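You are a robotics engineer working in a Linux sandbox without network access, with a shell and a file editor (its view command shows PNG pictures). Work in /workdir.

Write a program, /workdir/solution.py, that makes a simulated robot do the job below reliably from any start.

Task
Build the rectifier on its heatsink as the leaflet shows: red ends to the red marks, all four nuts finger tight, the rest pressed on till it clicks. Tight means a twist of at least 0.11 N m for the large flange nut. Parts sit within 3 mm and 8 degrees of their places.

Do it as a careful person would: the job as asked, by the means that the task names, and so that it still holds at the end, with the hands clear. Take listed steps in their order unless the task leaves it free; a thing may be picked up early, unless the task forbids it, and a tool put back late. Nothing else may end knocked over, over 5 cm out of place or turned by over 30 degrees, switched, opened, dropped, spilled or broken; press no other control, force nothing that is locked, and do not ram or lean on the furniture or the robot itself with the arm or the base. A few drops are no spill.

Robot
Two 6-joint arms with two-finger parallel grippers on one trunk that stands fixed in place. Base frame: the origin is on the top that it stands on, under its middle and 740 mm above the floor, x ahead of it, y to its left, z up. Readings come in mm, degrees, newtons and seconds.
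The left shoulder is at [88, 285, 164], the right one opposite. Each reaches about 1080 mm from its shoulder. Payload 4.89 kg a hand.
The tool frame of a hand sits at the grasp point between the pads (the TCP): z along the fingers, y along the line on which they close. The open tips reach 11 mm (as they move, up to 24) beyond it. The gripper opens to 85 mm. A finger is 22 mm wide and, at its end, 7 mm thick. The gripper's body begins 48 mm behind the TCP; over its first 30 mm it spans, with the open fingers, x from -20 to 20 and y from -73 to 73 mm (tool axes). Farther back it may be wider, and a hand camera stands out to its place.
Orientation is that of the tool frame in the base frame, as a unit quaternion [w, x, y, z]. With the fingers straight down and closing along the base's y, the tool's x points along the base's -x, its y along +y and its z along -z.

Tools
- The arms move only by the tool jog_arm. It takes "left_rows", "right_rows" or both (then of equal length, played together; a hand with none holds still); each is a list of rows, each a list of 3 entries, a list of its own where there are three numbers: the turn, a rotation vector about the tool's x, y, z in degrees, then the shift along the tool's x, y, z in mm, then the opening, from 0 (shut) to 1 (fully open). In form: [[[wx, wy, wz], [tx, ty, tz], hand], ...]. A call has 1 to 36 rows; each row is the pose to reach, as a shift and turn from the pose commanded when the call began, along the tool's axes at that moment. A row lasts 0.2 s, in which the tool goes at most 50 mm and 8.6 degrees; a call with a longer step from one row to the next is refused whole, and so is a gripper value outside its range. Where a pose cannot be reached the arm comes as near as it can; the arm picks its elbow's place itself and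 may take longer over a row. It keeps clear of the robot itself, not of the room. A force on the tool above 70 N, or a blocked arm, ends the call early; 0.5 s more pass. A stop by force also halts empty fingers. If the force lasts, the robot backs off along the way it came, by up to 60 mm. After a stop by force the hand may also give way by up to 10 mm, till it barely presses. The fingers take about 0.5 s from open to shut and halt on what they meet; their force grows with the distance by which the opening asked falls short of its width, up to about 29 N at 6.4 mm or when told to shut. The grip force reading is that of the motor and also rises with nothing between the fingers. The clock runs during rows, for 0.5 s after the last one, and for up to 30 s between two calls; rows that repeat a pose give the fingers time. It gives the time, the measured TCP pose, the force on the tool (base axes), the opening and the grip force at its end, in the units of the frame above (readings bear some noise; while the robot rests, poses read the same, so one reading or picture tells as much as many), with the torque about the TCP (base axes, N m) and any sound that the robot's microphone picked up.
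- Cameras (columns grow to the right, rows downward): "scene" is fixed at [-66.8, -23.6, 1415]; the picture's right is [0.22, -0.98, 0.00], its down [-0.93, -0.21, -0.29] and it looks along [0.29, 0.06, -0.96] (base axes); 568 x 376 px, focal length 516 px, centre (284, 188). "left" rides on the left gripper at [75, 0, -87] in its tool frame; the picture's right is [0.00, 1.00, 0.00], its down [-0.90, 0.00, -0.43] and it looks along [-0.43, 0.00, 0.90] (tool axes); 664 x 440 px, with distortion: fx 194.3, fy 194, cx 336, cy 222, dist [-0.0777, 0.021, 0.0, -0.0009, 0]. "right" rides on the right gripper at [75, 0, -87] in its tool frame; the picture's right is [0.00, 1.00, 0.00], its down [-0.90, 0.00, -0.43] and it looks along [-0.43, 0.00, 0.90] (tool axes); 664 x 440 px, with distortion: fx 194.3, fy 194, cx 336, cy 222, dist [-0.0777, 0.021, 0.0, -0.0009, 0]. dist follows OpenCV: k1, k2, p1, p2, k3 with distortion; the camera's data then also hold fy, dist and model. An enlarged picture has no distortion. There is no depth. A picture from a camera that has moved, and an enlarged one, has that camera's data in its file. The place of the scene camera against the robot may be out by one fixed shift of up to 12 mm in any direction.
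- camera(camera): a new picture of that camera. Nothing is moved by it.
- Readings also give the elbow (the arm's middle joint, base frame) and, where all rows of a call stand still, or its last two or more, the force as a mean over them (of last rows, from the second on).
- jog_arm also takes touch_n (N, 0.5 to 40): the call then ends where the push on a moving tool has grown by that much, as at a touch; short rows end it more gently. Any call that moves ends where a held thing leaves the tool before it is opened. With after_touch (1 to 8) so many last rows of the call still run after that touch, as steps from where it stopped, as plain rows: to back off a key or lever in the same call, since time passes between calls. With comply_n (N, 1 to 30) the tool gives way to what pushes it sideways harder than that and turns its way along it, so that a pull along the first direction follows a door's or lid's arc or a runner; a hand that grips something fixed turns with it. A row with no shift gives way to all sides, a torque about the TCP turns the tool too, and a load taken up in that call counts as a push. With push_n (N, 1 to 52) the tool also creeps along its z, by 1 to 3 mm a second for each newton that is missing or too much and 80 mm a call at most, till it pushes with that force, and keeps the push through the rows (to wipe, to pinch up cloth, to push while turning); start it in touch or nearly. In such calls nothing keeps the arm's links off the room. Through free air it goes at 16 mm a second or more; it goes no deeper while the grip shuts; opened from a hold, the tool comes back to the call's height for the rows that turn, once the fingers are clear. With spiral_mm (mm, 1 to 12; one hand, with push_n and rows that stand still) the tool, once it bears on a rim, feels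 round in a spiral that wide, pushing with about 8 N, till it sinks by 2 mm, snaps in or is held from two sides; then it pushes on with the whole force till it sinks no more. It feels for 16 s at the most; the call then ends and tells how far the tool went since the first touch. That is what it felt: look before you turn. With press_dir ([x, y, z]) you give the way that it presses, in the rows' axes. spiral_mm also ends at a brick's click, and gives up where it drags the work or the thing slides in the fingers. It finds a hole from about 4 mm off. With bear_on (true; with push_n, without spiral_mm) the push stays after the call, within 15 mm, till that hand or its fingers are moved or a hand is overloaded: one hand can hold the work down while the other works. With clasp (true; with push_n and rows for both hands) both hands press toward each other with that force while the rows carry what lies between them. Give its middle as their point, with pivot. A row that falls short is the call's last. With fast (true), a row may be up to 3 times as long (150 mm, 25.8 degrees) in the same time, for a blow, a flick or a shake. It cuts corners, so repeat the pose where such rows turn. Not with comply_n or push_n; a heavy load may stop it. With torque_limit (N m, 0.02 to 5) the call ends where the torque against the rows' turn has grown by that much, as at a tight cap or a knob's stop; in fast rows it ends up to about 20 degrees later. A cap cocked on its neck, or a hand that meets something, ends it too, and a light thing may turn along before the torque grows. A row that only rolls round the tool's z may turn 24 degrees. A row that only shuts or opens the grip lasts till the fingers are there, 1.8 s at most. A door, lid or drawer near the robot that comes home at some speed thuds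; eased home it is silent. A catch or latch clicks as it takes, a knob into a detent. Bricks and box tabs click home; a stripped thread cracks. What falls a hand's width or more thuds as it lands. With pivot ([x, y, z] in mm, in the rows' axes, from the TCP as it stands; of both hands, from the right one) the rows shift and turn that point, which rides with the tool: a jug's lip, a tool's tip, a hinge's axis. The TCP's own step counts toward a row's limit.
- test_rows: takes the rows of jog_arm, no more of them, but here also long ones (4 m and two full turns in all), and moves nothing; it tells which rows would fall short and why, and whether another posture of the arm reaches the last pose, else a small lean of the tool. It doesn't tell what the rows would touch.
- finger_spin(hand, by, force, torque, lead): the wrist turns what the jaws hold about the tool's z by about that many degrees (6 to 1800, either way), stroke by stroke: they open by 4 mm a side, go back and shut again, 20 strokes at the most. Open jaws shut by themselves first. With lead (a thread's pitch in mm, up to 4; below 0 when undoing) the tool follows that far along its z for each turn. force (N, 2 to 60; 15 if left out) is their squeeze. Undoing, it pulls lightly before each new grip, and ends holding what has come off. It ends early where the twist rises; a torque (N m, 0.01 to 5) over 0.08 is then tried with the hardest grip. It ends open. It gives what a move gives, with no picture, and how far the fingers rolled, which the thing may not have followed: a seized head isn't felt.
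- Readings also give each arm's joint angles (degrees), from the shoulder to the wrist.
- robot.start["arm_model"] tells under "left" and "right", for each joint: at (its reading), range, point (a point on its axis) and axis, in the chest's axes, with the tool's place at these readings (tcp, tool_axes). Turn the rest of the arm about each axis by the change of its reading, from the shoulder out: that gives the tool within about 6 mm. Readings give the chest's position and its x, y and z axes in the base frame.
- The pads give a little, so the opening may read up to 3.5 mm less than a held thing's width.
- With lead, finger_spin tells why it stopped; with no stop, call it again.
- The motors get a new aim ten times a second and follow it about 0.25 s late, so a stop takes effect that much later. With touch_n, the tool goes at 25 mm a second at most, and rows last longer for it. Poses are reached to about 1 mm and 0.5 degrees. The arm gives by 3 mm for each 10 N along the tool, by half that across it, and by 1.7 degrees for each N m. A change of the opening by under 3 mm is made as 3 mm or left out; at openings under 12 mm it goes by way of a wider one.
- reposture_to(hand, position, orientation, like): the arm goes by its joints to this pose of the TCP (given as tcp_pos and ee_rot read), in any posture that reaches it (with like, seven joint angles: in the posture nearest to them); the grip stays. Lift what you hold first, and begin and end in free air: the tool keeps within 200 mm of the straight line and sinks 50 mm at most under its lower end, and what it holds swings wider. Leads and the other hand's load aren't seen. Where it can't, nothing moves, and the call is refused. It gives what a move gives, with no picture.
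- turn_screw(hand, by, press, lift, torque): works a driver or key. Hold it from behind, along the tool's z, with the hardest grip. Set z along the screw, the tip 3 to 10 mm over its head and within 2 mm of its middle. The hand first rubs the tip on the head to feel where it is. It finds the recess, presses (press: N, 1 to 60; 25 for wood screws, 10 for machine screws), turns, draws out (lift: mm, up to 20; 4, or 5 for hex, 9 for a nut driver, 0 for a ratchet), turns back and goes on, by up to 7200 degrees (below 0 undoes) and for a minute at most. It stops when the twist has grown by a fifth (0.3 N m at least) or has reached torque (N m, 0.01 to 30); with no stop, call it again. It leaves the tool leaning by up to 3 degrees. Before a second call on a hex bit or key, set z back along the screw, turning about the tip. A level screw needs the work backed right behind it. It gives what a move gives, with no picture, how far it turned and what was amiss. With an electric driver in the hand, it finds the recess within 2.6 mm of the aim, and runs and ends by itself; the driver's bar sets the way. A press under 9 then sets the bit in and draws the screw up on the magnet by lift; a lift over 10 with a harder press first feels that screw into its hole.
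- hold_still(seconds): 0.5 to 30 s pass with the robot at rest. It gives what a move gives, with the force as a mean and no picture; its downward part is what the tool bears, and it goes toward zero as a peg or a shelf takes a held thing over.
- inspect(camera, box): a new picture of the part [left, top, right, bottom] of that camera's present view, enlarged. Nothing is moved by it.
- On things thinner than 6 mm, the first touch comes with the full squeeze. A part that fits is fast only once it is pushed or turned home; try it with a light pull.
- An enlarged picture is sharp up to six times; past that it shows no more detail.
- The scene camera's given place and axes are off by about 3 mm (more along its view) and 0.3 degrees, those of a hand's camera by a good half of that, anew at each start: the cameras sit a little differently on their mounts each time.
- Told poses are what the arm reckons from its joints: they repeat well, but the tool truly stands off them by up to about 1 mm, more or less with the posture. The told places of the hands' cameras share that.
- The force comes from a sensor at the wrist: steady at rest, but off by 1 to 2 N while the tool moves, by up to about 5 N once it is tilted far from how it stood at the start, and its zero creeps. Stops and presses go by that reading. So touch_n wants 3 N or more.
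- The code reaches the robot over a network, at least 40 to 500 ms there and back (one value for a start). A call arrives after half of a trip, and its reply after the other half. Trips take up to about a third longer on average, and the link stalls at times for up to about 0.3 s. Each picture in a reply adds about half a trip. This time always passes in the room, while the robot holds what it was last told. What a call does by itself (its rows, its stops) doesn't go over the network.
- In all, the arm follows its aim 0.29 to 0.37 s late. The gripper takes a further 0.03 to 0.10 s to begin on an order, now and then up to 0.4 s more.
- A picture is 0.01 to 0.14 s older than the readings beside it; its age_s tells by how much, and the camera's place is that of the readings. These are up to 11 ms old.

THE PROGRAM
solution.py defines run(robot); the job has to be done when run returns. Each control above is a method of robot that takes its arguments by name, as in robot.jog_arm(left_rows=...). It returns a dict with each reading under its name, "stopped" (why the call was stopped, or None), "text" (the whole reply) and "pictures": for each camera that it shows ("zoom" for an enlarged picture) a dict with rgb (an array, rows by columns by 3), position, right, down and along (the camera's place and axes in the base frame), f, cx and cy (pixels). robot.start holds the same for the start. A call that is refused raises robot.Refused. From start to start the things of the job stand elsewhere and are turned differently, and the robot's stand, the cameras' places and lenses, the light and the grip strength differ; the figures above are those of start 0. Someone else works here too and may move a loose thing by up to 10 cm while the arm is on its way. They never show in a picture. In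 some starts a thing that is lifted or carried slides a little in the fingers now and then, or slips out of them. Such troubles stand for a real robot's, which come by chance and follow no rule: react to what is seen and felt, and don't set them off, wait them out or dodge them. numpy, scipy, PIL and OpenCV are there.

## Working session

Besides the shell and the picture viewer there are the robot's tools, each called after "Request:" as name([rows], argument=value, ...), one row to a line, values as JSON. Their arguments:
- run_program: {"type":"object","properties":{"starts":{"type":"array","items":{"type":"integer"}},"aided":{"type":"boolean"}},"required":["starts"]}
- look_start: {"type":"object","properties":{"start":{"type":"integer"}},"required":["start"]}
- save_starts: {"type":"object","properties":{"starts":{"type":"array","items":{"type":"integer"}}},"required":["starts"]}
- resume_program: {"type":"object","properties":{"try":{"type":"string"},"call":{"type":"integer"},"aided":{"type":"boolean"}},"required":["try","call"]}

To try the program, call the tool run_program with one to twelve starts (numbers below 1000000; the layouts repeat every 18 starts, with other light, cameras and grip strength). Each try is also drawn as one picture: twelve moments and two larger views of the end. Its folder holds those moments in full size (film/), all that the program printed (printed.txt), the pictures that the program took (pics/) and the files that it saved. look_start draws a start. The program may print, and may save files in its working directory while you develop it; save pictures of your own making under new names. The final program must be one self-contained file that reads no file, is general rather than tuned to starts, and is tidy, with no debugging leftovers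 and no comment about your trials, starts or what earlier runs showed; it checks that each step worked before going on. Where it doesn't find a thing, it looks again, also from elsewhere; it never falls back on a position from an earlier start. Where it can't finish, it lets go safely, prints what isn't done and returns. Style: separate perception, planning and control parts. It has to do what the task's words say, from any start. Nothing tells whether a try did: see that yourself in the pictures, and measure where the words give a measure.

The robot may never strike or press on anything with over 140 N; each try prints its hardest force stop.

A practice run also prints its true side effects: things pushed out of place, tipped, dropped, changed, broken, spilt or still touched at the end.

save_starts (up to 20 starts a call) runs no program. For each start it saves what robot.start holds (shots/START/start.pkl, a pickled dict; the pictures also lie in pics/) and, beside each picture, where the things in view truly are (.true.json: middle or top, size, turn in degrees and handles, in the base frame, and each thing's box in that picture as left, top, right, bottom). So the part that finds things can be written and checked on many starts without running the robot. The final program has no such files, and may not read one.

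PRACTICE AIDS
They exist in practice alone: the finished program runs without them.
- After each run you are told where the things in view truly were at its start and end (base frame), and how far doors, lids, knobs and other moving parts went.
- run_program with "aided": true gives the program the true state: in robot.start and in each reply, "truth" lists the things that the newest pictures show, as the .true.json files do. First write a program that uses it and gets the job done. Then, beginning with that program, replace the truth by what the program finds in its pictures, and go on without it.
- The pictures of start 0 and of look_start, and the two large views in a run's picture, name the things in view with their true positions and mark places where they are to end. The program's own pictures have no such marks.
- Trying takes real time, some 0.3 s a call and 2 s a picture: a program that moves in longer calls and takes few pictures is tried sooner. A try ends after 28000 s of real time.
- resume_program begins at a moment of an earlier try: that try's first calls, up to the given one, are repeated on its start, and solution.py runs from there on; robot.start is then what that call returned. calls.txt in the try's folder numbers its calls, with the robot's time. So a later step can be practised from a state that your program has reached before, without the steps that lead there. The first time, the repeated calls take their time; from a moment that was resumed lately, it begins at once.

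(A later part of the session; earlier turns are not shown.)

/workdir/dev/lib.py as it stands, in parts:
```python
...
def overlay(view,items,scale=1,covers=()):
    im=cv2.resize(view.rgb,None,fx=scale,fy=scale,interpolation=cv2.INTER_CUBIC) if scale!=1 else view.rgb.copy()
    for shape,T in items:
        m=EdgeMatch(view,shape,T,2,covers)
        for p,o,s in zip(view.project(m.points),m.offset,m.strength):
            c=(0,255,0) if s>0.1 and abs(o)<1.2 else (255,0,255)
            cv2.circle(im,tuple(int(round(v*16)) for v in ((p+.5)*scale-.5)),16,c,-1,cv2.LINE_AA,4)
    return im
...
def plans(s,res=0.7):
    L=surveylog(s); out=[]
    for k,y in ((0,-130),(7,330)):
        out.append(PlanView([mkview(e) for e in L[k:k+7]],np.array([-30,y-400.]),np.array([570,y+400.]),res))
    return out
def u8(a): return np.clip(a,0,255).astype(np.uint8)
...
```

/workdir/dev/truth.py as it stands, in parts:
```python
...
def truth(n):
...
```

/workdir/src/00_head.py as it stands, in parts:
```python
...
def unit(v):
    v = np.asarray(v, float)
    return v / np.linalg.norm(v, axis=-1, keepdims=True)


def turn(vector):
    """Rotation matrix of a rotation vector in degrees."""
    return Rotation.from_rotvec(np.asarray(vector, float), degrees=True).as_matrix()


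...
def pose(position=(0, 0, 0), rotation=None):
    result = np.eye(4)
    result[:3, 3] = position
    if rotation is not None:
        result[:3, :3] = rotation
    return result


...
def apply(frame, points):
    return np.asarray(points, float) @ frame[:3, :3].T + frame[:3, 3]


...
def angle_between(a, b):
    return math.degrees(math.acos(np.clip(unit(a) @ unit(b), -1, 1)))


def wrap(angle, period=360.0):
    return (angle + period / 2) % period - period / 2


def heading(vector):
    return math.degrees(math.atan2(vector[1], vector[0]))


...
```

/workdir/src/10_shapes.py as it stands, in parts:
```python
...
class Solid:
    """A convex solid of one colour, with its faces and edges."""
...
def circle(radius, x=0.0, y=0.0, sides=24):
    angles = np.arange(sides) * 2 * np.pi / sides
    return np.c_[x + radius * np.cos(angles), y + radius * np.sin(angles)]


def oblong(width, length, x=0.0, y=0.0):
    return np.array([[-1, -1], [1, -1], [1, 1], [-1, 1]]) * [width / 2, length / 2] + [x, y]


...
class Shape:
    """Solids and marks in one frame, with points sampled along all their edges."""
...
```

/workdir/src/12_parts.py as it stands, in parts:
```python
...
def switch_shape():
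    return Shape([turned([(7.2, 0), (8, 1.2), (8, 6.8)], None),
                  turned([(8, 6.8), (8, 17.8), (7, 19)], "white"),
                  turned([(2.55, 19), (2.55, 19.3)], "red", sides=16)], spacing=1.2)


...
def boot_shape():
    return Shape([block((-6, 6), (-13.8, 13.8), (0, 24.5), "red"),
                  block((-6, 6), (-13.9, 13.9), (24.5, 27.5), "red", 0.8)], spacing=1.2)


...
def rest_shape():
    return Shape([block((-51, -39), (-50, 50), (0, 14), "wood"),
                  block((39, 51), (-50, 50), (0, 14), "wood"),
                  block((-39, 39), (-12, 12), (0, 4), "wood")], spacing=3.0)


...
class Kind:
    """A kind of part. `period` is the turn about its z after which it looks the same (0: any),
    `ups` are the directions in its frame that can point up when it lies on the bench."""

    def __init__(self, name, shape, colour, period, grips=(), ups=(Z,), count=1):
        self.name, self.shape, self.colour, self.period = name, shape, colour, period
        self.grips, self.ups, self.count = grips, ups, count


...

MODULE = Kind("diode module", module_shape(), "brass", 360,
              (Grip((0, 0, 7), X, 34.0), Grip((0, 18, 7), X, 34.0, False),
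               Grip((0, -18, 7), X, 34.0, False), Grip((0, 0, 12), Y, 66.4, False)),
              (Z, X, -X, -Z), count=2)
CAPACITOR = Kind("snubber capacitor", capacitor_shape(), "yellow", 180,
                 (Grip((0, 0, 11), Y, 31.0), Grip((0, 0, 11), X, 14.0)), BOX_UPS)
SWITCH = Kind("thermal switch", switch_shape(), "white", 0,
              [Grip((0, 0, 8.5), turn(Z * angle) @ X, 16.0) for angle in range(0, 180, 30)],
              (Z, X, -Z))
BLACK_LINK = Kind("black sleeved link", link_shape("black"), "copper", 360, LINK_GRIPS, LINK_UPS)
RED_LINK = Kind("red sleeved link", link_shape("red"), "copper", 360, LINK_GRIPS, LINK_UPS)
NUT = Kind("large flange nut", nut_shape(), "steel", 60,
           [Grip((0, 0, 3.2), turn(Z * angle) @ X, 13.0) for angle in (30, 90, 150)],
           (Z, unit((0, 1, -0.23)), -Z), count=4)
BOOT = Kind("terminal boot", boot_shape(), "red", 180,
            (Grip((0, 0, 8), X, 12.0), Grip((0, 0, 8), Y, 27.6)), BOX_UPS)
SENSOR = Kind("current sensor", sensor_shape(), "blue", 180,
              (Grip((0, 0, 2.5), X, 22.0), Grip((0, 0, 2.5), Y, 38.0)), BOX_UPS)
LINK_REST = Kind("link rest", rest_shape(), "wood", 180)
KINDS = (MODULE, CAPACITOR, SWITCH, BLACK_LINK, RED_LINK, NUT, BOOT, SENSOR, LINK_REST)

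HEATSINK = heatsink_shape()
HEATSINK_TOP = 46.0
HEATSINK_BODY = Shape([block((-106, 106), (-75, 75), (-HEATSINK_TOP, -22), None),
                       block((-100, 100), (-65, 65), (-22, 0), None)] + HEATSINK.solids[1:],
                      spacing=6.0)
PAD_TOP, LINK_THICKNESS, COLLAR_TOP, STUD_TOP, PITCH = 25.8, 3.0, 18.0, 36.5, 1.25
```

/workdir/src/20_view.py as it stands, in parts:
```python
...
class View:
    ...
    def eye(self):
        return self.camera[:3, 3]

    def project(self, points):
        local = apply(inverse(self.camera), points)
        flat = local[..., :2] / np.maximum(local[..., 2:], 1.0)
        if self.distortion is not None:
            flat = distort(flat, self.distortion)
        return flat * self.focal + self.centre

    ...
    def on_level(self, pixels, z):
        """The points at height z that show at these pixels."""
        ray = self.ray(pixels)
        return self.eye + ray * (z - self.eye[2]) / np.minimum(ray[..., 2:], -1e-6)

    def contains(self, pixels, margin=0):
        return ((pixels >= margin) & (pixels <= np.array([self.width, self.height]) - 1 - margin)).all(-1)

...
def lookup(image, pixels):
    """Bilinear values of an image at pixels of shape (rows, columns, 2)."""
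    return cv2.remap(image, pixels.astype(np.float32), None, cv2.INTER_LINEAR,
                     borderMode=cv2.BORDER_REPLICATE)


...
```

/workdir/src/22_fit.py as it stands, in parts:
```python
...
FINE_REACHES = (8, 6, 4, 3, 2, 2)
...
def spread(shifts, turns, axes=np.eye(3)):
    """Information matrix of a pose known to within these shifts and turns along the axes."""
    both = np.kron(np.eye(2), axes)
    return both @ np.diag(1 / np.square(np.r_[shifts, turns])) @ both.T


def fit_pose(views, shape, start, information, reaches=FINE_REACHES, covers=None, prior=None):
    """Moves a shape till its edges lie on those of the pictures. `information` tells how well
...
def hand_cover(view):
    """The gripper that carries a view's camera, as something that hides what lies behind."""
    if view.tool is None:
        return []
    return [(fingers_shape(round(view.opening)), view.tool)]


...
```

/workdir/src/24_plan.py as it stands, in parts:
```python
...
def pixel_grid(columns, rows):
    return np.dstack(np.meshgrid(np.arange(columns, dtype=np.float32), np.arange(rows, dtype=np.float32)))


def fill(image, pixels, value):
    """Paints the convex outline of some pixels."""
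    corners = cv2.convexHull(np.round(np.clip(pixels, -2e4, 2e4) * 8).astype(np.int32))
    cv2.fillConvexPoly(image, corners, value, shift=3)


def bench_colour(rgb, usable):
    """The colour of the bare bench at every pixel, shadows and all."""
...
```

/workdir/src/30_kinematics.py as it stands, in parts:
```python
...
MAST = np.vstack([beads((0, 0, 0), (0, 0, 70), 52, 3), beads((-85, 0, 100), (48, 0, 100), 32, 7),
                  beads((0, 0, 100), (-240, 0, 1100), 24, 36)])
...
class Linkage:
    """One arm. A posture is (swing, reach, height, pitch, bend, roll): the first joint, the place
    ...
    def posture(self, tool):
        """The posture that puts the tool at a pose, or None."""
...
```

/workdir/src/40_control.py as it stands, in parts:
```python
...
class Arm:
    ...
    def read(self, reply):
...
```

View /workdir/v/a.png

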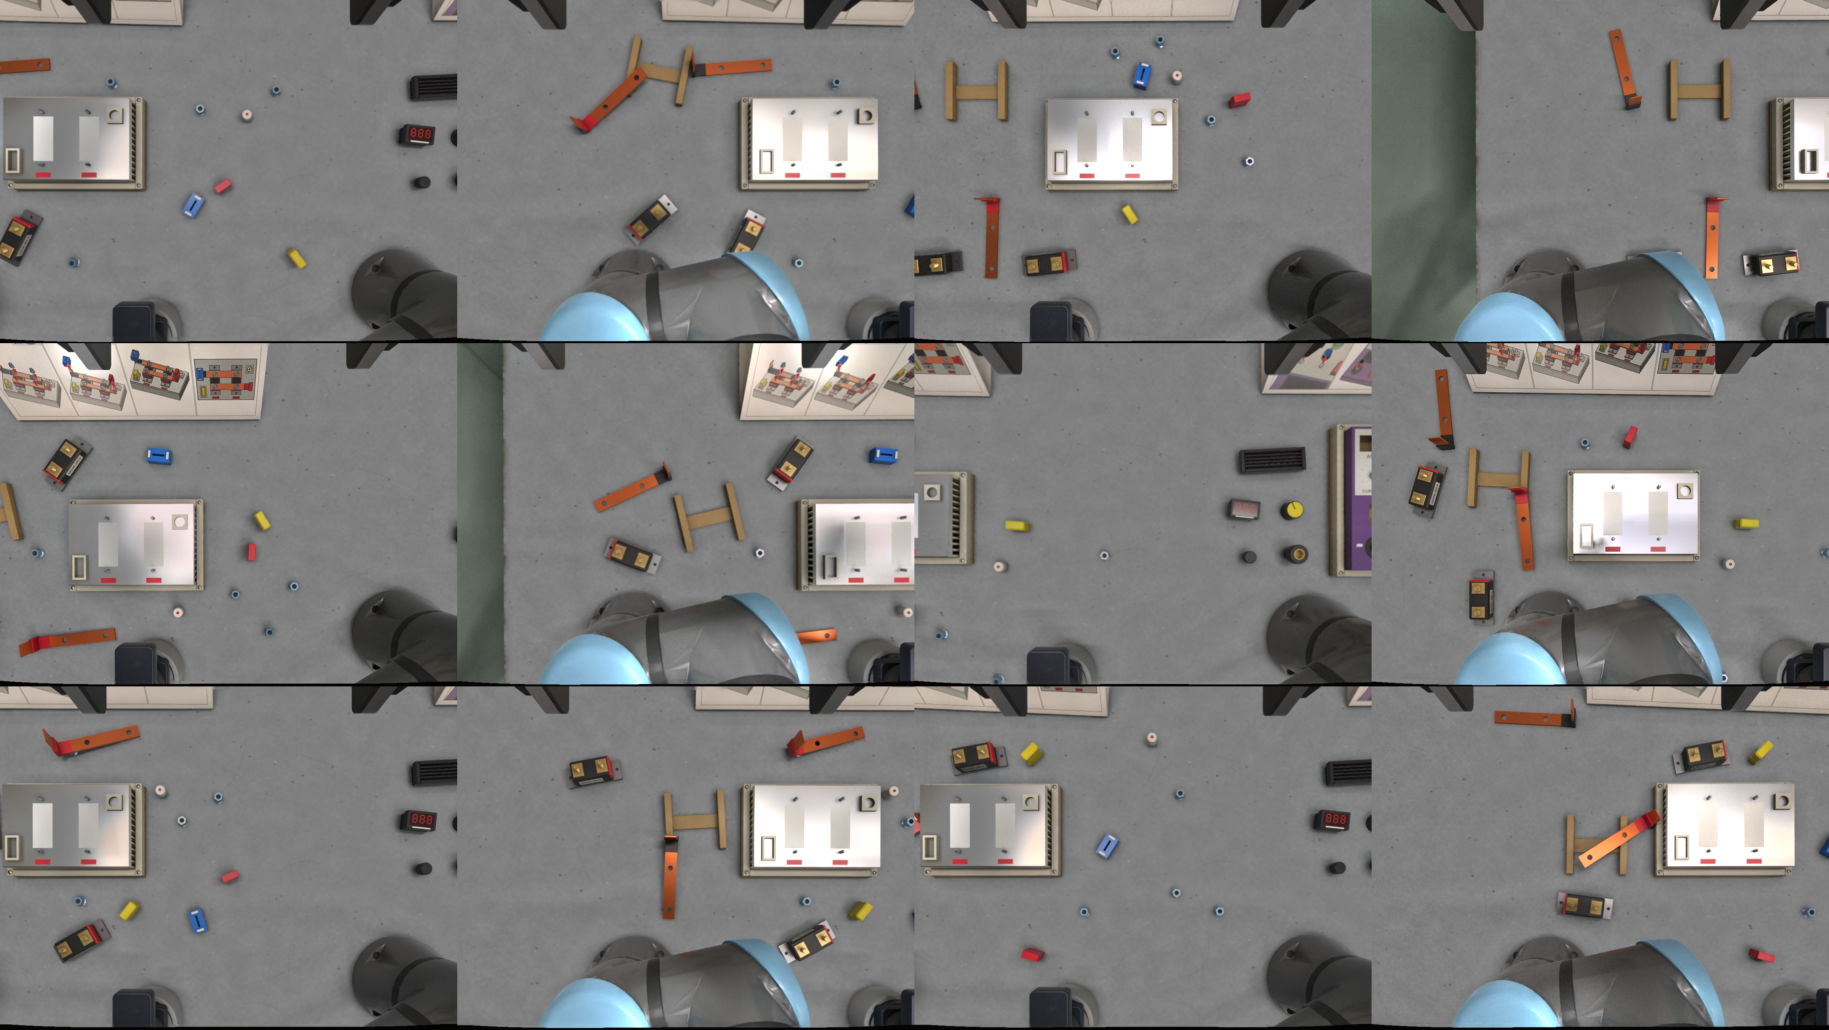

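```bash
cd /workdir && cat > src/26_find.py <<'EOF'
def ramp(value, zero, one):
    return np.clip((value - zero) / (one - zero), 0, 1)


def colour_maps(rgb, bench):
    """For each colour of the parts, how well every pixel agrees with it (0 to 1)."""
    red, green, blue = cv2.split(np.log((rgb + 4) / (bench + 4)).astype(np.float32))
    light = np.maximum(np.maximum(red, green), blue)
    tint, hue = cv2.cartToPolar(red - green, blue - green, angleInDegrees=True)

    def hued(middle, width, least):
        return ramp(np.abs(wrap(hue - middle)), width + 3, width - 3) * ramp(tint, 0.6 * least, 1.2 * least)

    pale = ramp(tint, 0.24, 0.14)
    maps = {"red": hued(5, 24, 0.28), "yellow": hued(-90, 13, 0.5), "blue": hued(140, 28, 0.34),
            "wood": hued(-63, 12, 0.22), "white": pale * ramp(light, 0.12, 0.3),
            "black": ramp(tint, 0.4, 0.25) * ramp(light, -0.2, -0.55),
            "thing": ramp(np.hypot(tint / 0.06, light / 0.2), 0.7, 1.3)}
    glare = 0.5 * ramp(light, 0.35, 0.55)
    maps["copper"] = np.maximum(hued(-38, 16, 0.26), glare * (1 - maps["red"]))
    maps["brass"] = np.maximum(hued(-66, 14, 0.18), glare)
    maps["steel"] = np.maximum(hued(145, 35, 0.085) * ramp(tint, 0.55, 0.4), 0.8 * maps["white"])
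    maps["hole"] = np.maximum(ramp(light, -0.15, -0.45), 0.4 * maps["steel"])
    return maps


class Thing:
    """A part of some kind at a pose. `quality` tells how well the pictures bore it out."""

    def __init__(self, kind, where, quality=1.0):
        self.kind, self.pose, self.quality = kind, where, quality

    @property
    def middle(self):
        return apply(self.pose, self.kind.shape.middle)

    @property
    def hull(self):
        return apply(self.pose, self.kind.shape.hull)


def resting(kind, up, yaw, spot):
    """The pose of a part that lies with one direction up, its middle straight over a spot."""
    axis = np.cross(up, Z)
    tip_over = turn((unit(axis) if axis.any() else X) * angle_between(up, Z))
    rotation = turn(Z * yaw) @ tip_over
    middle = rotation @ kind.shape.middle
    return pose(spot - [middle[0], middle[1], (kind.shape.hull @ rotation[2]).min()], rotation)


def stencils(shape, where, project, size):
    """How a shape looks from above: a mask for each of its colours, and one for all of it."""
    patches = [(apply(where, solid.points), solid.colour) for solid in shape.solids]
    patches.sort(key=lambda patch: round(patch[0][:, 2].mean()))
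    patches += [(apply(where, mark.points), mark.colour) for mark in shape.marks
                if mark.colour and where[2, :3] @ mark.normal > 0.7]
    colours = list({colour for _, colour in patches})
    labels = np.zeros(size, np.uint8)
    for points, colour in patches:
        fill(labels, project(points), 1 + colours.index(colour))
    return {colour: labels == 1 + k for k, colour in enumerate(colours) if colour}, labels > 0


class Finder:
    """Finds the parts in a plan view. `free` is where they are still looked for."""

    def __init__(self, plan, spheres):
        self.plan = plan
        hidden = (~plan.seen).astype(np.uint8)
        for *centre, radius in spheres[spheres[:, 2] + spheres[:, 3] < plan.eye[2] - 30]:
            sight = unit(centre - plan.eye)
            across = unit(np.cross(sight, Y))
            rim = circle(radius, sides=12) @ np.array([across, np.cross(sight, across)])
            fill(hidden, plan.project(centre + rim), 1)
        for shape, where in hand_cover(plan):
            for solid in shape.solids:
                fill(hidden, plan.project(apply(where, solid.points)), 1)
        self.open = hidden == 0
        self.free = self.open.copy()
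        self.maps = colour_maps(plan.smooth, bench_colour(plan.smooth, self.open))

    def block_out(self, shape, where, margin=2.0):
        mask = np.zeros(self.free.shape, np.uint8)
        for solid in shape.solids:
            fill(mask, self.plan.project(apply(where, solid.points)), 1)
        size = 2 * round(margin / self.plan.pixel_size) + 1
        self.free &= cv2.dilate(mask, np.ones((size, size), np.uint8)) == 0

    def keep_to(self, outline):
        mask = np.zeros(self.free.shape, np.uint8)
        fill(mask, self.plan.project(outline), 1)
        self.free &= mask > 0

    def shows(self, points, mask=None):
        """Which of the points lie in the part of the picture that is open to view."""
        pixels = self.plan.project(points)
        mask = self.open if mask is None else mask
        inside = self.plan.contains(pixels) & (points[..., 2] < self.plan.eye[2])
        column, row = np.where(inside[..., None], pixels, 0).round().astype(int).transpose(-1, *range(pixels.ndim - 1))
        return inside & mask[row, column]

    def blobs(self, colour, usable):
        """Areas (mm^2), middles, half sizes and masks of the patches of a colour, largest first."""
        mask = ((self.maps[colour] > 0.55) & usable).astype(np.uint8)
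        mask = cv2.morphologyEx(mask, cv2.MORPH_CLOSE, np.ones((3, 3), np.uint8))
        _, labels, stats, _ = cv2.connectedComponentsWithStats(mask)
        for k in 1 + np.argsort(-stats[1:, 4]):
            yield (stats[k, 4] * self.plan.pixel_size ** 2, stats[k, :2] + stats[k, 2:4] // 2,
                   stats[k, 2:4].max() / 2, lambda k=k: labels == k)

    def heatsink(self):
        """The heatsink's fit, by its two red marks, or None."""
        marks = [self.plan.on_level(middle, HEATSINK_TOP) for area, middle, *_
                 in self.blobs("red", self.open) if 110 < area < 420]
        fits = []
        for a, b in itertools.permutations(marks, 2):
            if abs(np.linalg.norm(b - a) - 72) < 6:
                start = pose((a + b) / 2, turn(Z * heading(b - a))) @ pose((0, 57, 0))
                fits.append(fit_pose([self.plan], HEATSINK, start, spread((4, 4, 0.5), (0.1, 0.1, 3)),
                                     covers=hand_cover))
        best = max(fits, key=lambda fit: fit.share, default=None)
        return best if best and best.share > 0.45 and best.count > 200 else None

    def parts(self, level=0.0):
        """All the parts that lie at about a level."""
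        found = []
        for colour, kinds in itertools.groupby(KINDS, lambda kind: kind.colour):
            kinds, untried = list(kinds), np.ones_like(self.free)
            for _ in range(14):
                area, middle, half, mask = next(self.blobs(colour, self.free & untried), (0, 0, 0, 0))
                if area < kinds[0].least_area:
                    break
                thing = self._identify(kinds, middle, half, level)
                if thing:
                    found.append(thing)
                    self.block_out(thing.kind.shape, thing.pose)
                else:
                    untried &= ~mask()
        return found

    def _evidence(self, colour, middle, half):
        """A cut-out round a pixel: 1 for the colour, -1 against it, 0 where that isn't known."""
        cut = [cv2.remap(image, pixel_grid(2 * half, 2 * half) + np.float32(middle - half), None,
                         cv2.INTER_NEAREST) for image in (self.maps[colour], self.free.view(np.uint8))]
        return (2 * cut[0] - 1) * cut[1]

    def _identify(self, kinds, middle, half, level):
        radius = kinds[0].shape.radius / self.plan.pixel_size
        if half > 3 * radius:
            return None
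        things = [self.refine(kind, where) for kind, where in self._guesses(kinds, middle, half, level)]
        best = max(things, key=lambda thing: thing.quality + 0.06 * (thing.pose[2, 2] > 0.9))
        return best if best.quality > 0.5 else None

    def _guesses(self, kinds, middle, half, level):
        """The few resting poses that explain the colours round a pixel best."""
        radius = kinds[0].shape.radius / self.plan.pixel_size
        step = max(1, round(radius / 22))
        size = round(1.25 * radius / step) + 3
        play = round(min(half, radius) * 0.6 / step) + 3
        reach = size + play

        @functools.lru_cache(maxsize=None)
        def evidence(colour):
            return cv2.resize(self._evidence(colour, middle, reach * step), (2 * reach, 2 * reach),
                              interpolation=cv2.INTER_AREA)

        guesses = []
        for kind in kinds:
            for up in kind.ups:
                height = level + apply(resting(kind, up, 0, np.zeros(3)), kind.shape.middle)[2]
                spot = np.r_[self.plan.on_level(middle, height)[:2], level]
                span = (kind.period or 1) if abs(up[2]) > 0.99 else 360
                for yaw in np.arange(0, span, min(15, 400 / kind.shape.radius)):
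                    masks, whole = stencils(kind.shape, resting(kind, up, yaw, spot),
                                            lambda p: (self.plan.project(p) - middle + 0.5) / step + size - 0.5,
                                            (2 * size, 2 * size))
                    masks = {colour: mask.astype(np.float32) for colour, mask in masks.items()}
                    score = sum(cv2.matchTemplate(evidence(colour), mask, cv2.TM_CCORR)
                                for colour, mask in masks.items())
                    _, gain, _, corner = cv2.minMaxLoc(score)
                    pixel = middle + (np.array(corner) - play) * step
                    spot_there = np.r_[self.plan.on_level(pixel, height)[:2], level]
                    guesses.append((gain, kind, tuple(up), yaw, spot_there))
        guesses.sort(key=lambda guess: -guess[0])
        chosen = []
        for gain, kind, up, yaw, spot in guesses:
            period = (kind.period or 1) if abs(up[2]) > 0.99 else 360
            if (gain >= guesses[0][0] - 0.3 * abs(guesses[0][0]) and len(chosen) < 6
                    and not any(kind is k and up == u and abs(wrap(yaw - y, period)) < 25
                                for k, u, y, _ in chosen)):
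                chosen.append((kind, up, yaw, spot))
        return [(kind, resting(kind, np.array(up), yaw, spot)) for kind, up, yaw, spot in chosen]

    def refine(self, kind, start):
        """The part fitted near a pose: lying flat, or else propped on something."""
        reach = min(12.0, max(4.0, kind.shape.radius / 9 / self.plan.pixel_size))
        reaches = (reach, 0.7 * reach, *FINE_REACHES[2:])
        flat = fit_pose([self.plan], kind.shape, start, spread((4, 4, 0.3), (0.3, 0.3, 8)), reaches, hand_cover)
        fits = [(flat.share, flat)]
        if kind.shape.radius > 40:
            free = fit_pose([self.plan], kind.shape, flat.pose, spread((8, 8, 8), (8, 8, 8)), reaches, hand_cover)
            fits.append((free.share - 0.06, free))
        share, fit = max(fits, key=lambda pair: pair[0])
        return Thing(kind, fit.pose, math.sqrt(max(share, 0) * self.agreement(kind, fit.pose)))

    def agreement(self, kind, where):
        """How well the colours on and round a part agree with a pose of it (0 to 1)."""
        middle = self.plan.project(apply(where, kind.shape.middle)).round()
        half = round(1.4 * kind.shape.radius / self.plan.pixel_size) + 8
        masks, whole = stencils(kind.shape, where, lambda p: self.plan.project(p) - middle + half,
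                                (2 * half, 2 * half))
        evidence = {colour: self._evidence(colour, middle, half) for colour in {*masks, kind.colour}}
        known = evidence[kind.colour] != 0
        if not whole.any() or known[whole].mean() < 0.6:
            return 0.0
        shares = [(mask.sum() ** 0.5, 0.5 + 0.5 * evidence[colour][mask].mean())
                  for colour, mask in masks.items() if mask.any()]
        inside = sum(weight * share for weight, share in shares) / sum(weight for weight, _ in shares)
        distance = cv2.distanceTransform((~whole).view(np.uint8), cv2.DIST_L2, 3) * self.plan.pixel_size
        around = np.maximum(evidence[kind.colour][(distance > 1.5) & (distance < 5)], 0).mean()
        return float(np.clip(inside - 1.2 * around, 0, 1))


class LeafletFinder:
    """Gathers, picture by picture, where the lower edge of the leaflet behind the heatsink runs."""

    def __init__(self, heatsink):
        self.frames = [heatsink @ pose((0, distance, -HEATSINK_TOP), turn(Z * yaw))
                       for yaw in range(-9, 10) for distance in range(140, 270, 3)]
        self.along = np.arange(-380, 381, 5.0)
        self.votes = np.zeros((len(self.frames), len(self.along)))

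    def add(self, finder):
        line = self.along[:, None] * X
        sides = []
        for offsets in ((3, 7, 14), (-3, -7, -14)):
            points = [np.array([apply(frame, line + Y * offset) for frame in self.frames]) for offset in offsets]
            sides.append((np.mean([lookup(finder.maps["thing"], finder.plan.project(p)) for p in points], 0),
                          finder.shows(points[-1])))
        (behind, open_behind), (before, open_before) = sides
        self.votes += (behind - before - 0.35) * open_behind * open_before

    def best(self):
        """The pose of the middle of that edge, or None while too little of it was seen."""
        sums = cv2.boxFilter(self.votes, -1, (round(LEAFLET_WIDTH / 5) + 1, 1), normalize=False,
                             borderType=cv2.BORDER_CONSTANT) - np.abs(self.along) / 1000
        row, column = np.unravel_index(sums.argmax(), sums.shape)
        return self.frames[row] @ pose(self.along[column] * X) if sums.max() > 8 else None
EOF
python3 - <<'EOF'
s=open('/workdir/src/12_parts.py').read()
s=s.replace('''    """A kind of part. `period` is the turn about its z after which it looks the same (0: any),
    `ups` are the directions in its frame that can point up when it lies on the bench."""

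    def __init__(self, name, shape, colour, period, grips=(), ups=(Z,), count=1):
        self.name, self.shape, self.colour, self.period = name, shape, colour, period
        self.grips, self.ups, self.count = grips, ups, count
''','''    """A kind of part, found by a patch of its `colour` of some least area. `period` is the turn
    about its z after which it looks the same (0: any), `ups` are the directions in its frame
    that can point up when it lies on the bench."""

    def __init__(self, name, shape, colour, least_area, period, grips=(), ups=(Z,), count=1):
        self.name, self.shape, self.colour, self.least_area = name, shape, colour, least_area
        self.period, self.grips, self.ups, self.count = period, grips, ups, count
''')
s=s.replace('"brass", 360,','"black", 250, 360,').replace('"yellow", 180,','"yellow", 120, 180,').replace('switch_shape(), "white", 0,','switch_shape(), "white", 50, 0,')
s=s.replace('"copper", 360,','"copper", 200, 360,').replace('"steel", 60,','"steel", 40, 60,').replace('boot_shape(), "red", 180,','boot_shape(), "red", 120, 180,').replace('"blue", 180,','"blue", 120, 180,').replace('rest_shape(), "wood", 180)','rest_shape(), "wood", 500, 180)')
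s=s.replace("KINDS = (MODULE, CAPACITOR, SWITCH, BLACK_LINK, RED_LINK, NUT, BOOT, SENSOR, LINK_REST)","KINDS = (BLACK_LINK, RED_LINK, MODULE, LINK_REST, CAPACITOR, SENSOR, BOOT, SWITCH, NUT)")
s=s.replace("PAD_TOP, LINK_THICKNESS","""LEAFLET_WIDTH = 420.0
LEAFLET = Shape([Solid([(x * LEAFLET_WIDTH / 2, y, z) for x in (-1, 1)
                        for y, z in ((0, 0), (153, 265), (193, 0))], None)], spacing=50.0)
PAD_TOP, LINK_THICKNESS""")
open('/workdir/src/12_parts.py','w').write(s)
EOF
cat > dev/c2.py <<'EOF'
exec(open('/workdir/dev/lib.py').read())
st=pickle.load(open('/workdir/shots/0/start.pkl','rb'))
LK={s:Linkage(st['arm_model'][s],np.array(st['chest position'])) for s in ('left','right')}
def spheres(PP): return np.vstack([MAST]+[np.vstack(LK[s].spheres(LK[s].posture(p.tool))[:3]) for s,p in zip(('right','left'),PP)])
starts=[int(a) for a in sys.argv[1:]] or range(36,54)
ims=[]
for s in starts:
    t0=time.time(); PP=plans(s); F=[Finder(p,spheres(PP)) for p in PP]; t1=time.time()
    hs=[f.heatsink() for f in F]; h=max([x for x in hs if x],key=lambda x:x.count*x.share); H=h.pose
    T=truth(s); Ht=[t for t in T if 'heatsink' in t['name']][0]['centre']
    lf=LeafletFinder(H)
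    for f in F: lf.add(f)
    Lf=lf.best(); t2=time.time()
    Lt=[t for t in T if t['name']=='leaflet' and abs(t['centre'][1]-Ht[1])<300][0]
    print(f"== {s} H err",H[:2,3]-Ht[:2],[round(x.share,2) if x else None for x in hs],'leaflet',(apply(Lf,(0,96,0))[:2]-Lt['centre'][:2],round(heading(Lf[:3,0])-Lt['yaw'],1)) if Lf is not None else None,f'{t1-t0:.1f} {t2-t1:.1f}')
    hit=set()
    for f in F:
        f.keep_to(apply(H,np.c_[oblong(1000,620,-20,-40),np.full(4,-46)])); f.block_out(HEATSINK_BODY,H,3); f.block_out(LEAFLET,Lf,3)
        t0=time.time(); found=f.parts(); out=[]
        for th in found:
            c=(th.hull.min(0)+th.hull.max(0))/2
            cand=[(np.linalg.norm(th.middle[:2]-t['centre'][:2]),i,t) for i,t in enumerate(T) if t['name']==th.kind.name]
            d,i,t=min(cand,key=lambda x:x[0]); dy=wrap(heading(th.pose[:3,0])-t['yaw'],th.kind.period or 1); tilt=angle_between(th.pose[:3,2],Z)
            bad=d>5 or abs(dy)>6 or abs(tilt-t['tilt'])>4
            if d<20: hit.add(i)
            out.append(f"{th.kind.name.split()[0 if 'link' in th.kind.name else -1][:5]}:{th.quality:.2f}"+(f"!!(d{d:.0f} y{dy:.0f} t{tilt:.0f}/{t['tilt']} @{th.middle.round()})" if bad else ''))
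        miss=[(t['name'],t['centre'][:2]) for t in T if any(t['name']==k.name for k in KINDS) and f.shows(np.array(t['centre'],float)[None]+np.c_[circle(15,sides=8),np.zeros(8)]).all() and not any(th.kind.name==t['name'] and np.linalg.norm(th.middle[:2]-t['centre'][:2])<20 for th in found)]
        print('  ',f'{time.time()-t0:.1f}s',' '.join(out),'MISS' if miss else '',miss or '')
        if len(starts)<4:
            p=f.plan; p2=copy.copy(p); p2.rgb=u8(p.rgb*(0.55+0.45*f.open[...,None])); ims.append(np.rot90(overlay(p2,[(th.kind.shape,th.pose) for th in found])))
if ims: Image.fromarray(cv2.resize(np.hstack([np.vstack(ims[i:i+2][::-1]) for i in range(0,len(ims),2)]),None,fx=0.8 if len(ims)<5 else .55,fy=0.8 if len(ims)<5 else .55,interpolation=cv2.INTER_AREA)).save('/workdir/v/a.png')
EOF
time python3 dev/c2.py 2>&1 | cut -c1-330
```

```text
== 36 H err [-0.24  0.03] [np.float64(0.87), np.float64(0.89)] leaflet (array([0.32, 1.69]), 0.1) 1.1 0.3
   3.6s modul:0.83 capac:0.75 senso:0.78 boot:0.87 switc:0.66 nut:0.89!!(d1 y-13 t0/0 @[423.  72.   6.]) nut:0.91 nut:0.88!!(d0 y-16 t0/0 @[ 409. -212.    6.]) nut:0.87  
   4.2s red:0.71 black:0.82 modul:0.68 modul:0.88 link:0.81 nut:0.85!!(d1 y-15 t0/0 @[422.  72.   5.]) nut:0.73!!(d1 y-16 t103/0 @[113. 137.   8.])  
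== 37 H err [-0.25  1.65] [np.float64(0.92), np.float64(0.84)] leaflet (array([-3.35,  2.46]), -0.2) 0.9 0.3
   3.4s black:0.87 modul:0.84 capac:0.83 senso:0.87 boot:0.93 switc:0.66 nut:0.88!!(d2 y-10 t0/0 @[307. 173.   5.]) nut:0.90 nut:0.89!!(d3 y6 t0/0 @[ 381. -269.    5.]) nut:0.79  
   4.1s black:0.87 red:0.84 modul:0.70 modul:0.64 link:0.93 switc:0.52!!(d428 y-0 t180/0 @[310. 168.  10.]) MISS [('large flange nut', [308.0, 171.0])]
== 38 H err [0.3  0.32] [np.float64(0.93), np.float64(0.87)] leaflet (array([-2.69,  1.06]), 0.1) 1.0 0.3
   2.1s black:0.76 modul:0.84 capac:0.83 senso:0.83 boot:0.99!!(d1 y0 t180/0 @[ 421. -163.   14.]) switc:0.55!!(d11 y-0 t180/0 @[503. -66.  10.]) switc:0.72!!(d228 y0 t180/0 @[ 269. -116.   10.]) switc:0.63!!(d302 y-0 t180/0 @[ 217. -193.   10.]) nut:0.91!!(d1 y7 t0/0 @[315. 195.   5.]) nut:0.90 MISS [('large flange nut', [214.0
   5.3s black:0.87 red:0.90 modul:0.76 modul:0.50 link:0.90 capac:0.76 nut:0.84!!(d3 y7 t0/0 @[316. 192.   5.])  
== 39 H err [-1.09 -2.44] [np.float64(0.93), None] leaflet (array([-1.13, -2.07]), 0.1) 0.8 0.2
   3.2s red:0.79 modul:0.73!!(d3 y1 t4/0 @[110. 233.  18.]) modul:0.85 link:0.90 capac:0.88!!(d4 y0 t180/0 @[ 195. -109.   13.]) senso:0.81 boot:0.97!!(d3 y-0 t180/0 @[ 388. -293.   14.]) switc:0.69 nut:0.87 nut:0.87!!(d3 y18 t0/0 @[475. -82.   5.]) nut:0.82!!(d3 y-7 t0/0 @[ 286. -313.    6.]) nut:0.87  
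   4.3s red:0.86 black:0.87 modul:0.81 link:0.93  
== 40 H err [1.79 0.37] [None, np.float64(0.92)] leaflet (array([-1.21, -0.37]), -0.8) 0.9 0.2
   2.1s modul:0.84 capac:0.76 senso:0.86 boot:0.97!!(d1 y-1 t180/0 @[406.   1.  14.]) switc:0.54!!(d11 y0 t180/0 @[471.  99.  10.]) nut:0.87!!(d0 y13 t0/0 @[416.  68.   5.]) nut:0.88 nut:0.81  
   5.4s black:0.88 red:0.83 modul:0.78 modul:0.62 link:0.95 capac:0.81 boot:0.86 switc:0.51!!(d14 y-0 t180/0 @[474.  85.  10.]) nut:0.88!!(d3 y17 t0/0 @[419.  68.   6.]) nut:0.85!!(d3 y15 t0/0 @[346.  39.   6.]) nut:0.81 nut:0.89  
== 41 H err [ 0.99 -0.77] [np.float64(0.88), np.float64(0.9)] leaflet (array([-2.  , -0.33]), 0.1) 0.9 0.4
   3.0s red:0.87 capac:0.87!!(d2 y-1 t180/0 @[140. -65.  13.]) senso:0.88 boot:0.90 switc:0.68 switc:0.52!!(d257 y-0 t180/0 @[244.  -7.  10.]) nut:0.89 nut:0.87 nut:0.91!!(d169 y25 t0/0 @[91. 66.  5.]) MISS [('large flange nut', [242.0, -9.0])]
   4.8s red:0.88 black:0.80 modul:0.94 modul:0.87 modul:0.51!!(d232 y75 t175/0 @[427. 297.  18.]) link:0.94 senso:0.83 nut:0.91!!(d2 y-6 t0/0 @[483. -38.   6.]) nut:0.92 nut:0.85 nut:0.89!!(d169 y19 t0/0 @[91. 67.  6.])  
== 42 H err [ 1.94 -0.02] [np.float64(0.93), None] leaflet (array([-0.03, -0.36]), 0.3) 0.9 0.2
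   5.0s red:0.72 modul:0.77 modul:0.80 link:0.91 capac:0.85 senso:0.83 boot:0.97!!(d1 y1 t180/0 @[ 486. -207.   14.]) switc:0.60 switc:0.51!!(d132 y-0 t0/0 @[ 223. -128.   10.]) nut:0.86!!(d1 y-15 t0/0 @[ 485. -167.    5.]) nut:0.78 nut:0.90!!(d3 y13 t0/0 @[152. -58.   5.]) MISS [('large flange nut', [221.0, -127.0])]
   3.7s black:0.85 red:0.88 link:0.91 nut:0.86  
== 43 H err [ 1.62 -0.34] [np.float64(0.93), np.float64(0.85)] leaflet (array([1.61, 5.61]), 0.2) 0.9 0.3
   3.1s red:0.91 modul:0.84 capac:0.77 senso:0.84 boot:0.88 switc:0.74 nut:0.87 nut:0.91 nut:0.89 nut:0.93!!(d2 y13 t0/0 @[ 132. -142.    6.])  
   4.2s black:0.84 modul:0.74 modul:0.88 link:0.90 senso:0.90!!(d3 y1 t180/0 @[369.  -9.   8.]) switc:0.55!!(d10 y-0 t0/0 @[100. -54.  10.]) switc:0.57!!(d263 y0 t180/0 @[203. 199.  10.]) MISS [('large flange nut', [202.0, 203.0])]
== 44 H err [ 3.01 -2.59] [None, np.float64(0.96)] leaflet (array([3.03, 3.4 ]), -1.0) 0.9 0.2
   0.6s capac:0.82 boot:0.93!!(d3 y-0 t180/0 @[410. 185.  14.]) switc:0.70 switc:0.51!!(d68 y0 t180/0 @[277.  17.  10.]) nut:0.88 nut:0.89 MISS [('large flange nut', [275.0, 11.0])]
   4.6s black:0.77!!(d5 y-0 t0/0 @[501. 629.  21.]) red:0.83 modul:0.87 modul:0.85!!(d5 y0 t0/0 @[451. 295.  18.]) link:0.92 capac:0.83!!(d6 y-0 t0/0 @[442. 113.  13.]) senso:0.72 boot:0.97!!(d5 y-1 t180/0 @[414. 179.  14.]) switc:0.51!!(d19 y-0 t180/0 @[332. -49.  10.]) nut:0.86!!(d6 y3 t0/0 @[279.   6.   6.]) nut:0.81 nut:0.85
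== 45 H err [ 0.81 -1.36] [None, np.float64(0.93)] leaflet (array([-1.03, -0.92]), 0.0) 0.9 0.2
   0.5s capac:0.80 switc:0.70 switc:0.66!!(d172 y0 t180/0 @[199. -60.  10.]) nut:0.91!!(d4 y-6 t0/0 @[ 62. 220.   5.]) nut:0.76!!(d5 y-2 t0/0 @[-18. 121.   5.]) MISS [('large flange nut', [202.0, -65.0])]
   3.7s black:0.82 red:0.86 modul:0.84 modul:0.89 link:0.84!!(d28 y-2 t2/0 @[332. 507.  -1.]) capac:0.83 boot:0.86 switc:0.71 nut:0.87!!(d2 y-19 t0/0 @[392. 356.   5.]) nut:0.72!!(d5 y-13 t103/0 @[204. -61.   8.]) MISS [('link rest', [360, 510])]
== 46 H err [3.07 1.53] [np.float64(0.84), np.float64(0.88)] leaflet (array([1.57, 4.85]), -0.2) 1.1 0.4
   3.1s modul:0.78 capac:0.79 senso:0.82 boot:0.93 switc:0.66 switc:0.54!!(d85 y0 t180/0 @[ 317. -154.   10.]) nut:0.83 nut:0.86!!(d2 y-6 t0/0 @[ 450. -105.    5.]) nut:0.88 MISS [('large flange nut', [312.0, -156.0])]
   4.0s black:0.84 red:0.76 modul:0.80 modul:0.61!!(d65 y171 t180/0 @[332. 402.  18.]) link:0.85 switc:0.51!!(d326 y0 t90/0 @[373. 173.   8.]) switc:0.54!!(d304 y0 t180/0 @[375. 150.  10.]) MISS [('diode module', [414.0, 164.0])]
== 47 H err [-0.36 -3.16] [np.float64(0.94), None] leaflet (array([-0.39, -2.1 ]), 0.2) 0.9 0.3
   3.7s black:0.74!!(d5 y1 t90/0 @[525. 237.  11.]) red:0.89!!(d5 y0 t0/0 @[261. 218.  21.]) modul:0.82 modul:0.92 link:0.90 capac:0.86 senso:0.83 boot:0.89 switc:0.72 nut:0.89 nut:0.89 nut:0.87 nut:0.80  
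   6.0s black:0.78 modul:0.63 link:0.90 senso:0.83 MISS [('red sleeved link', [262.0, 223.0])]
== 48 H err [-1.49 -2.83] [np.float64(0.88), np.float64(0.92)] leaflet (array([-0.52, -0.28]), -0.2) 0.9 0.5
   2.3s red:0.81 modul:0.80 capac:0.72 senso:0.80 boot:0.91 switc:0.69 nut:0.91!!(d3 y-6 t0/0 @[195. 128.   5.]) nut:0.89 nut:0.82  
   4.7s red:0.83 black:0.87 modul:0.82 modul:0.80 link:0.89 capac:0.85 nut:0.90!!(d5 y-8 t0/0 @[331. -56.   5.]) nut:0.87 MISS [('thermal switch', [382.0, -16.0])]
== 49 H err [-2.79  1.07] [np.float64(0.95), None] leaflet (array([-2.82,  2.49]), 0.3) 1.0 0.4
   4.5s black:0.84 modul:0.82 modul:0.87 link:0.90!!(d5 y1 t1/0 @[357. 214.   1.]) capac:0.82 senso:0.83 boot:0.94 switc:0.72 nut:0.87!!(d4 y26 t0/0 @[ 436. -212.    5.]) nut:0.80!!(d3 y17 t0/0 @[ 241. -361.    5.]) nut:0.86 nut:0.89!!(d1 y-7 t0/0 @[  26. -223.    5.])  
   4.0s red:0.86 black:0.79 modul:0.68 modul:0.55!!(d214 y149 t180/0 @[338. 250.  18.]) link:0.83 nut:0.87  
== 50 H err [-0.3   0.42] [np.float64(0.94), None] leaflet (array([-2.34,  2.22]), -0.0) 0.9 0.3
   4.6s red:0.90 modul:0.83 modul:0.89 link:0.90 capac:0.82 senso:0.86 boot:0.92 switc:0.70 switc:0.72!!(d248 y-0 t180/0 @[184. -86.  10.]) nut:0.88 nut:0.87 MISS [('large flange nut', [185.0, -89.0])]
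   3.9s black:0.86 modul:0.84 modul:0.68!!(d235 y87 t175/0 @[396. 199.  14.]) senso:0.89 boot:0.63!!(d585 y25 t180/0 @[176. 248.  14.]) MISS [('red sleeved link', [236.0, 241.0]), ('link rest', [410.0, 160.0])]
== 51 H err [ 2.91 -0.83] [np.float64(0.9), np.float64(0.94)] leaflet (array([-0.1 , -0.48]), 0.1) 0.9 0.3
   2.9s red:0.89 capac:0.76 senso:0.87 boot:0.94 switc:0.72 switc:0.52!!(d167 y0 t180/0 @[240.  25.  10.]) nut:0.92!!(d2 y-22 t0/0 @[51. 89.  5.]) nut:0.89 nut:0.89 MISS [('large flange nut', [238.0, 20.0])]
   5.3s red:0.87 black:0.83 modul:0.82 modul:0.51!!(d165 y-14 t180/0 @[362. 428.  18.]) link:0.87 capac:0.78 boot:0.90!!(d3 y-0 t180/0 @[344. -45.  14.]) switc:0.63!!(d401 y-0 t90/0 @[165. 289.   8.]) switc:0.67!!(d419 y0 t90/0 @[154. 304.   8.]) switc:0.53!!(d17 y0 t180/0 @[403. -55.  10.]) nut:0.89!!(d4 y-12 t0/0 @[111. -17.  
== 52 H err [ 0.   -0.88] [np.float64(0.86), np.float64(0.92)] leaflet (array([-2.03,  2.34]), 0.1) 0.8 0.3
   1.6s modul:0.87 capac:0.83 senso:0.83 boot:0.92 switc:0.72 switc:0.54!!(d318 y-0 t180/0 @[ 176. -266.   10.]) switc:0.52!!(d265 y0 t180/0 @[ 209. -190.   10.]) nut:0.89!!(d1 y-16 t0/0 @[ 379. -194.    5.]) nut:0.91!!(d1 y15 t0/0 @[176. -29.   5.]) MISS [('large flange nut', [208.0, -186.0]), ('large flange nut', [177.0, -260.
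   4.9s red:0.78 black:0.85 modul:0.82 modul:0.86 link:0.73 capac:0.82 boot:0.94!!(d3 y0 t180/0 @[103.  56.  14.]) nut:0.90  
== 53 H err [3.14 2.41] [np.float64(0.87), np.float64(0.82)] leaflet (array([1.45, 3.97]), 0.9) 0.9 0.3
   2.3s modul:0.73!!(d6 y0 t0/0 @[237. 251.  18.]) capac:0.87 senso:0.85 boot:0.88 switc:0.73!!(d6 y0 t0/0 @[417. 115.  10.]) switc:0.58!!(d258 y-0 t180/0 @[255. -94.  10.]) switc:0.58!!(d233 y-0 t180/0 @[ 322. -104.   10.]) nut:0.91 nut:0.81 MISS [('large flange nut', [249.0, -98.0]), ('large flange nut', [315.0, -106.0])]
   6.2s red:0.85 black:0.84 modul:0.70 link:0.83 switc:0.53!!(d193 y-0 t90/0 @[280. 251.   8.]) switc:0.66!!(d246 y-0 t90/0 @[196. 229.   8.]) switc:0.53!!(d203 y-0 t90/0 @[258. 243.   8.]) switc:0.60!!(d209 y-0 t90/0 @[275. 269.   8.]) switc:0.70!!(d259 y0 t90/0 @[192. 247.   8.]) switc:0.53!!(d11 y0 t180/0 @[420. 104.  10.]) s
real	2m37.873s
user	2m41.453s
sys	0m1.188s
```

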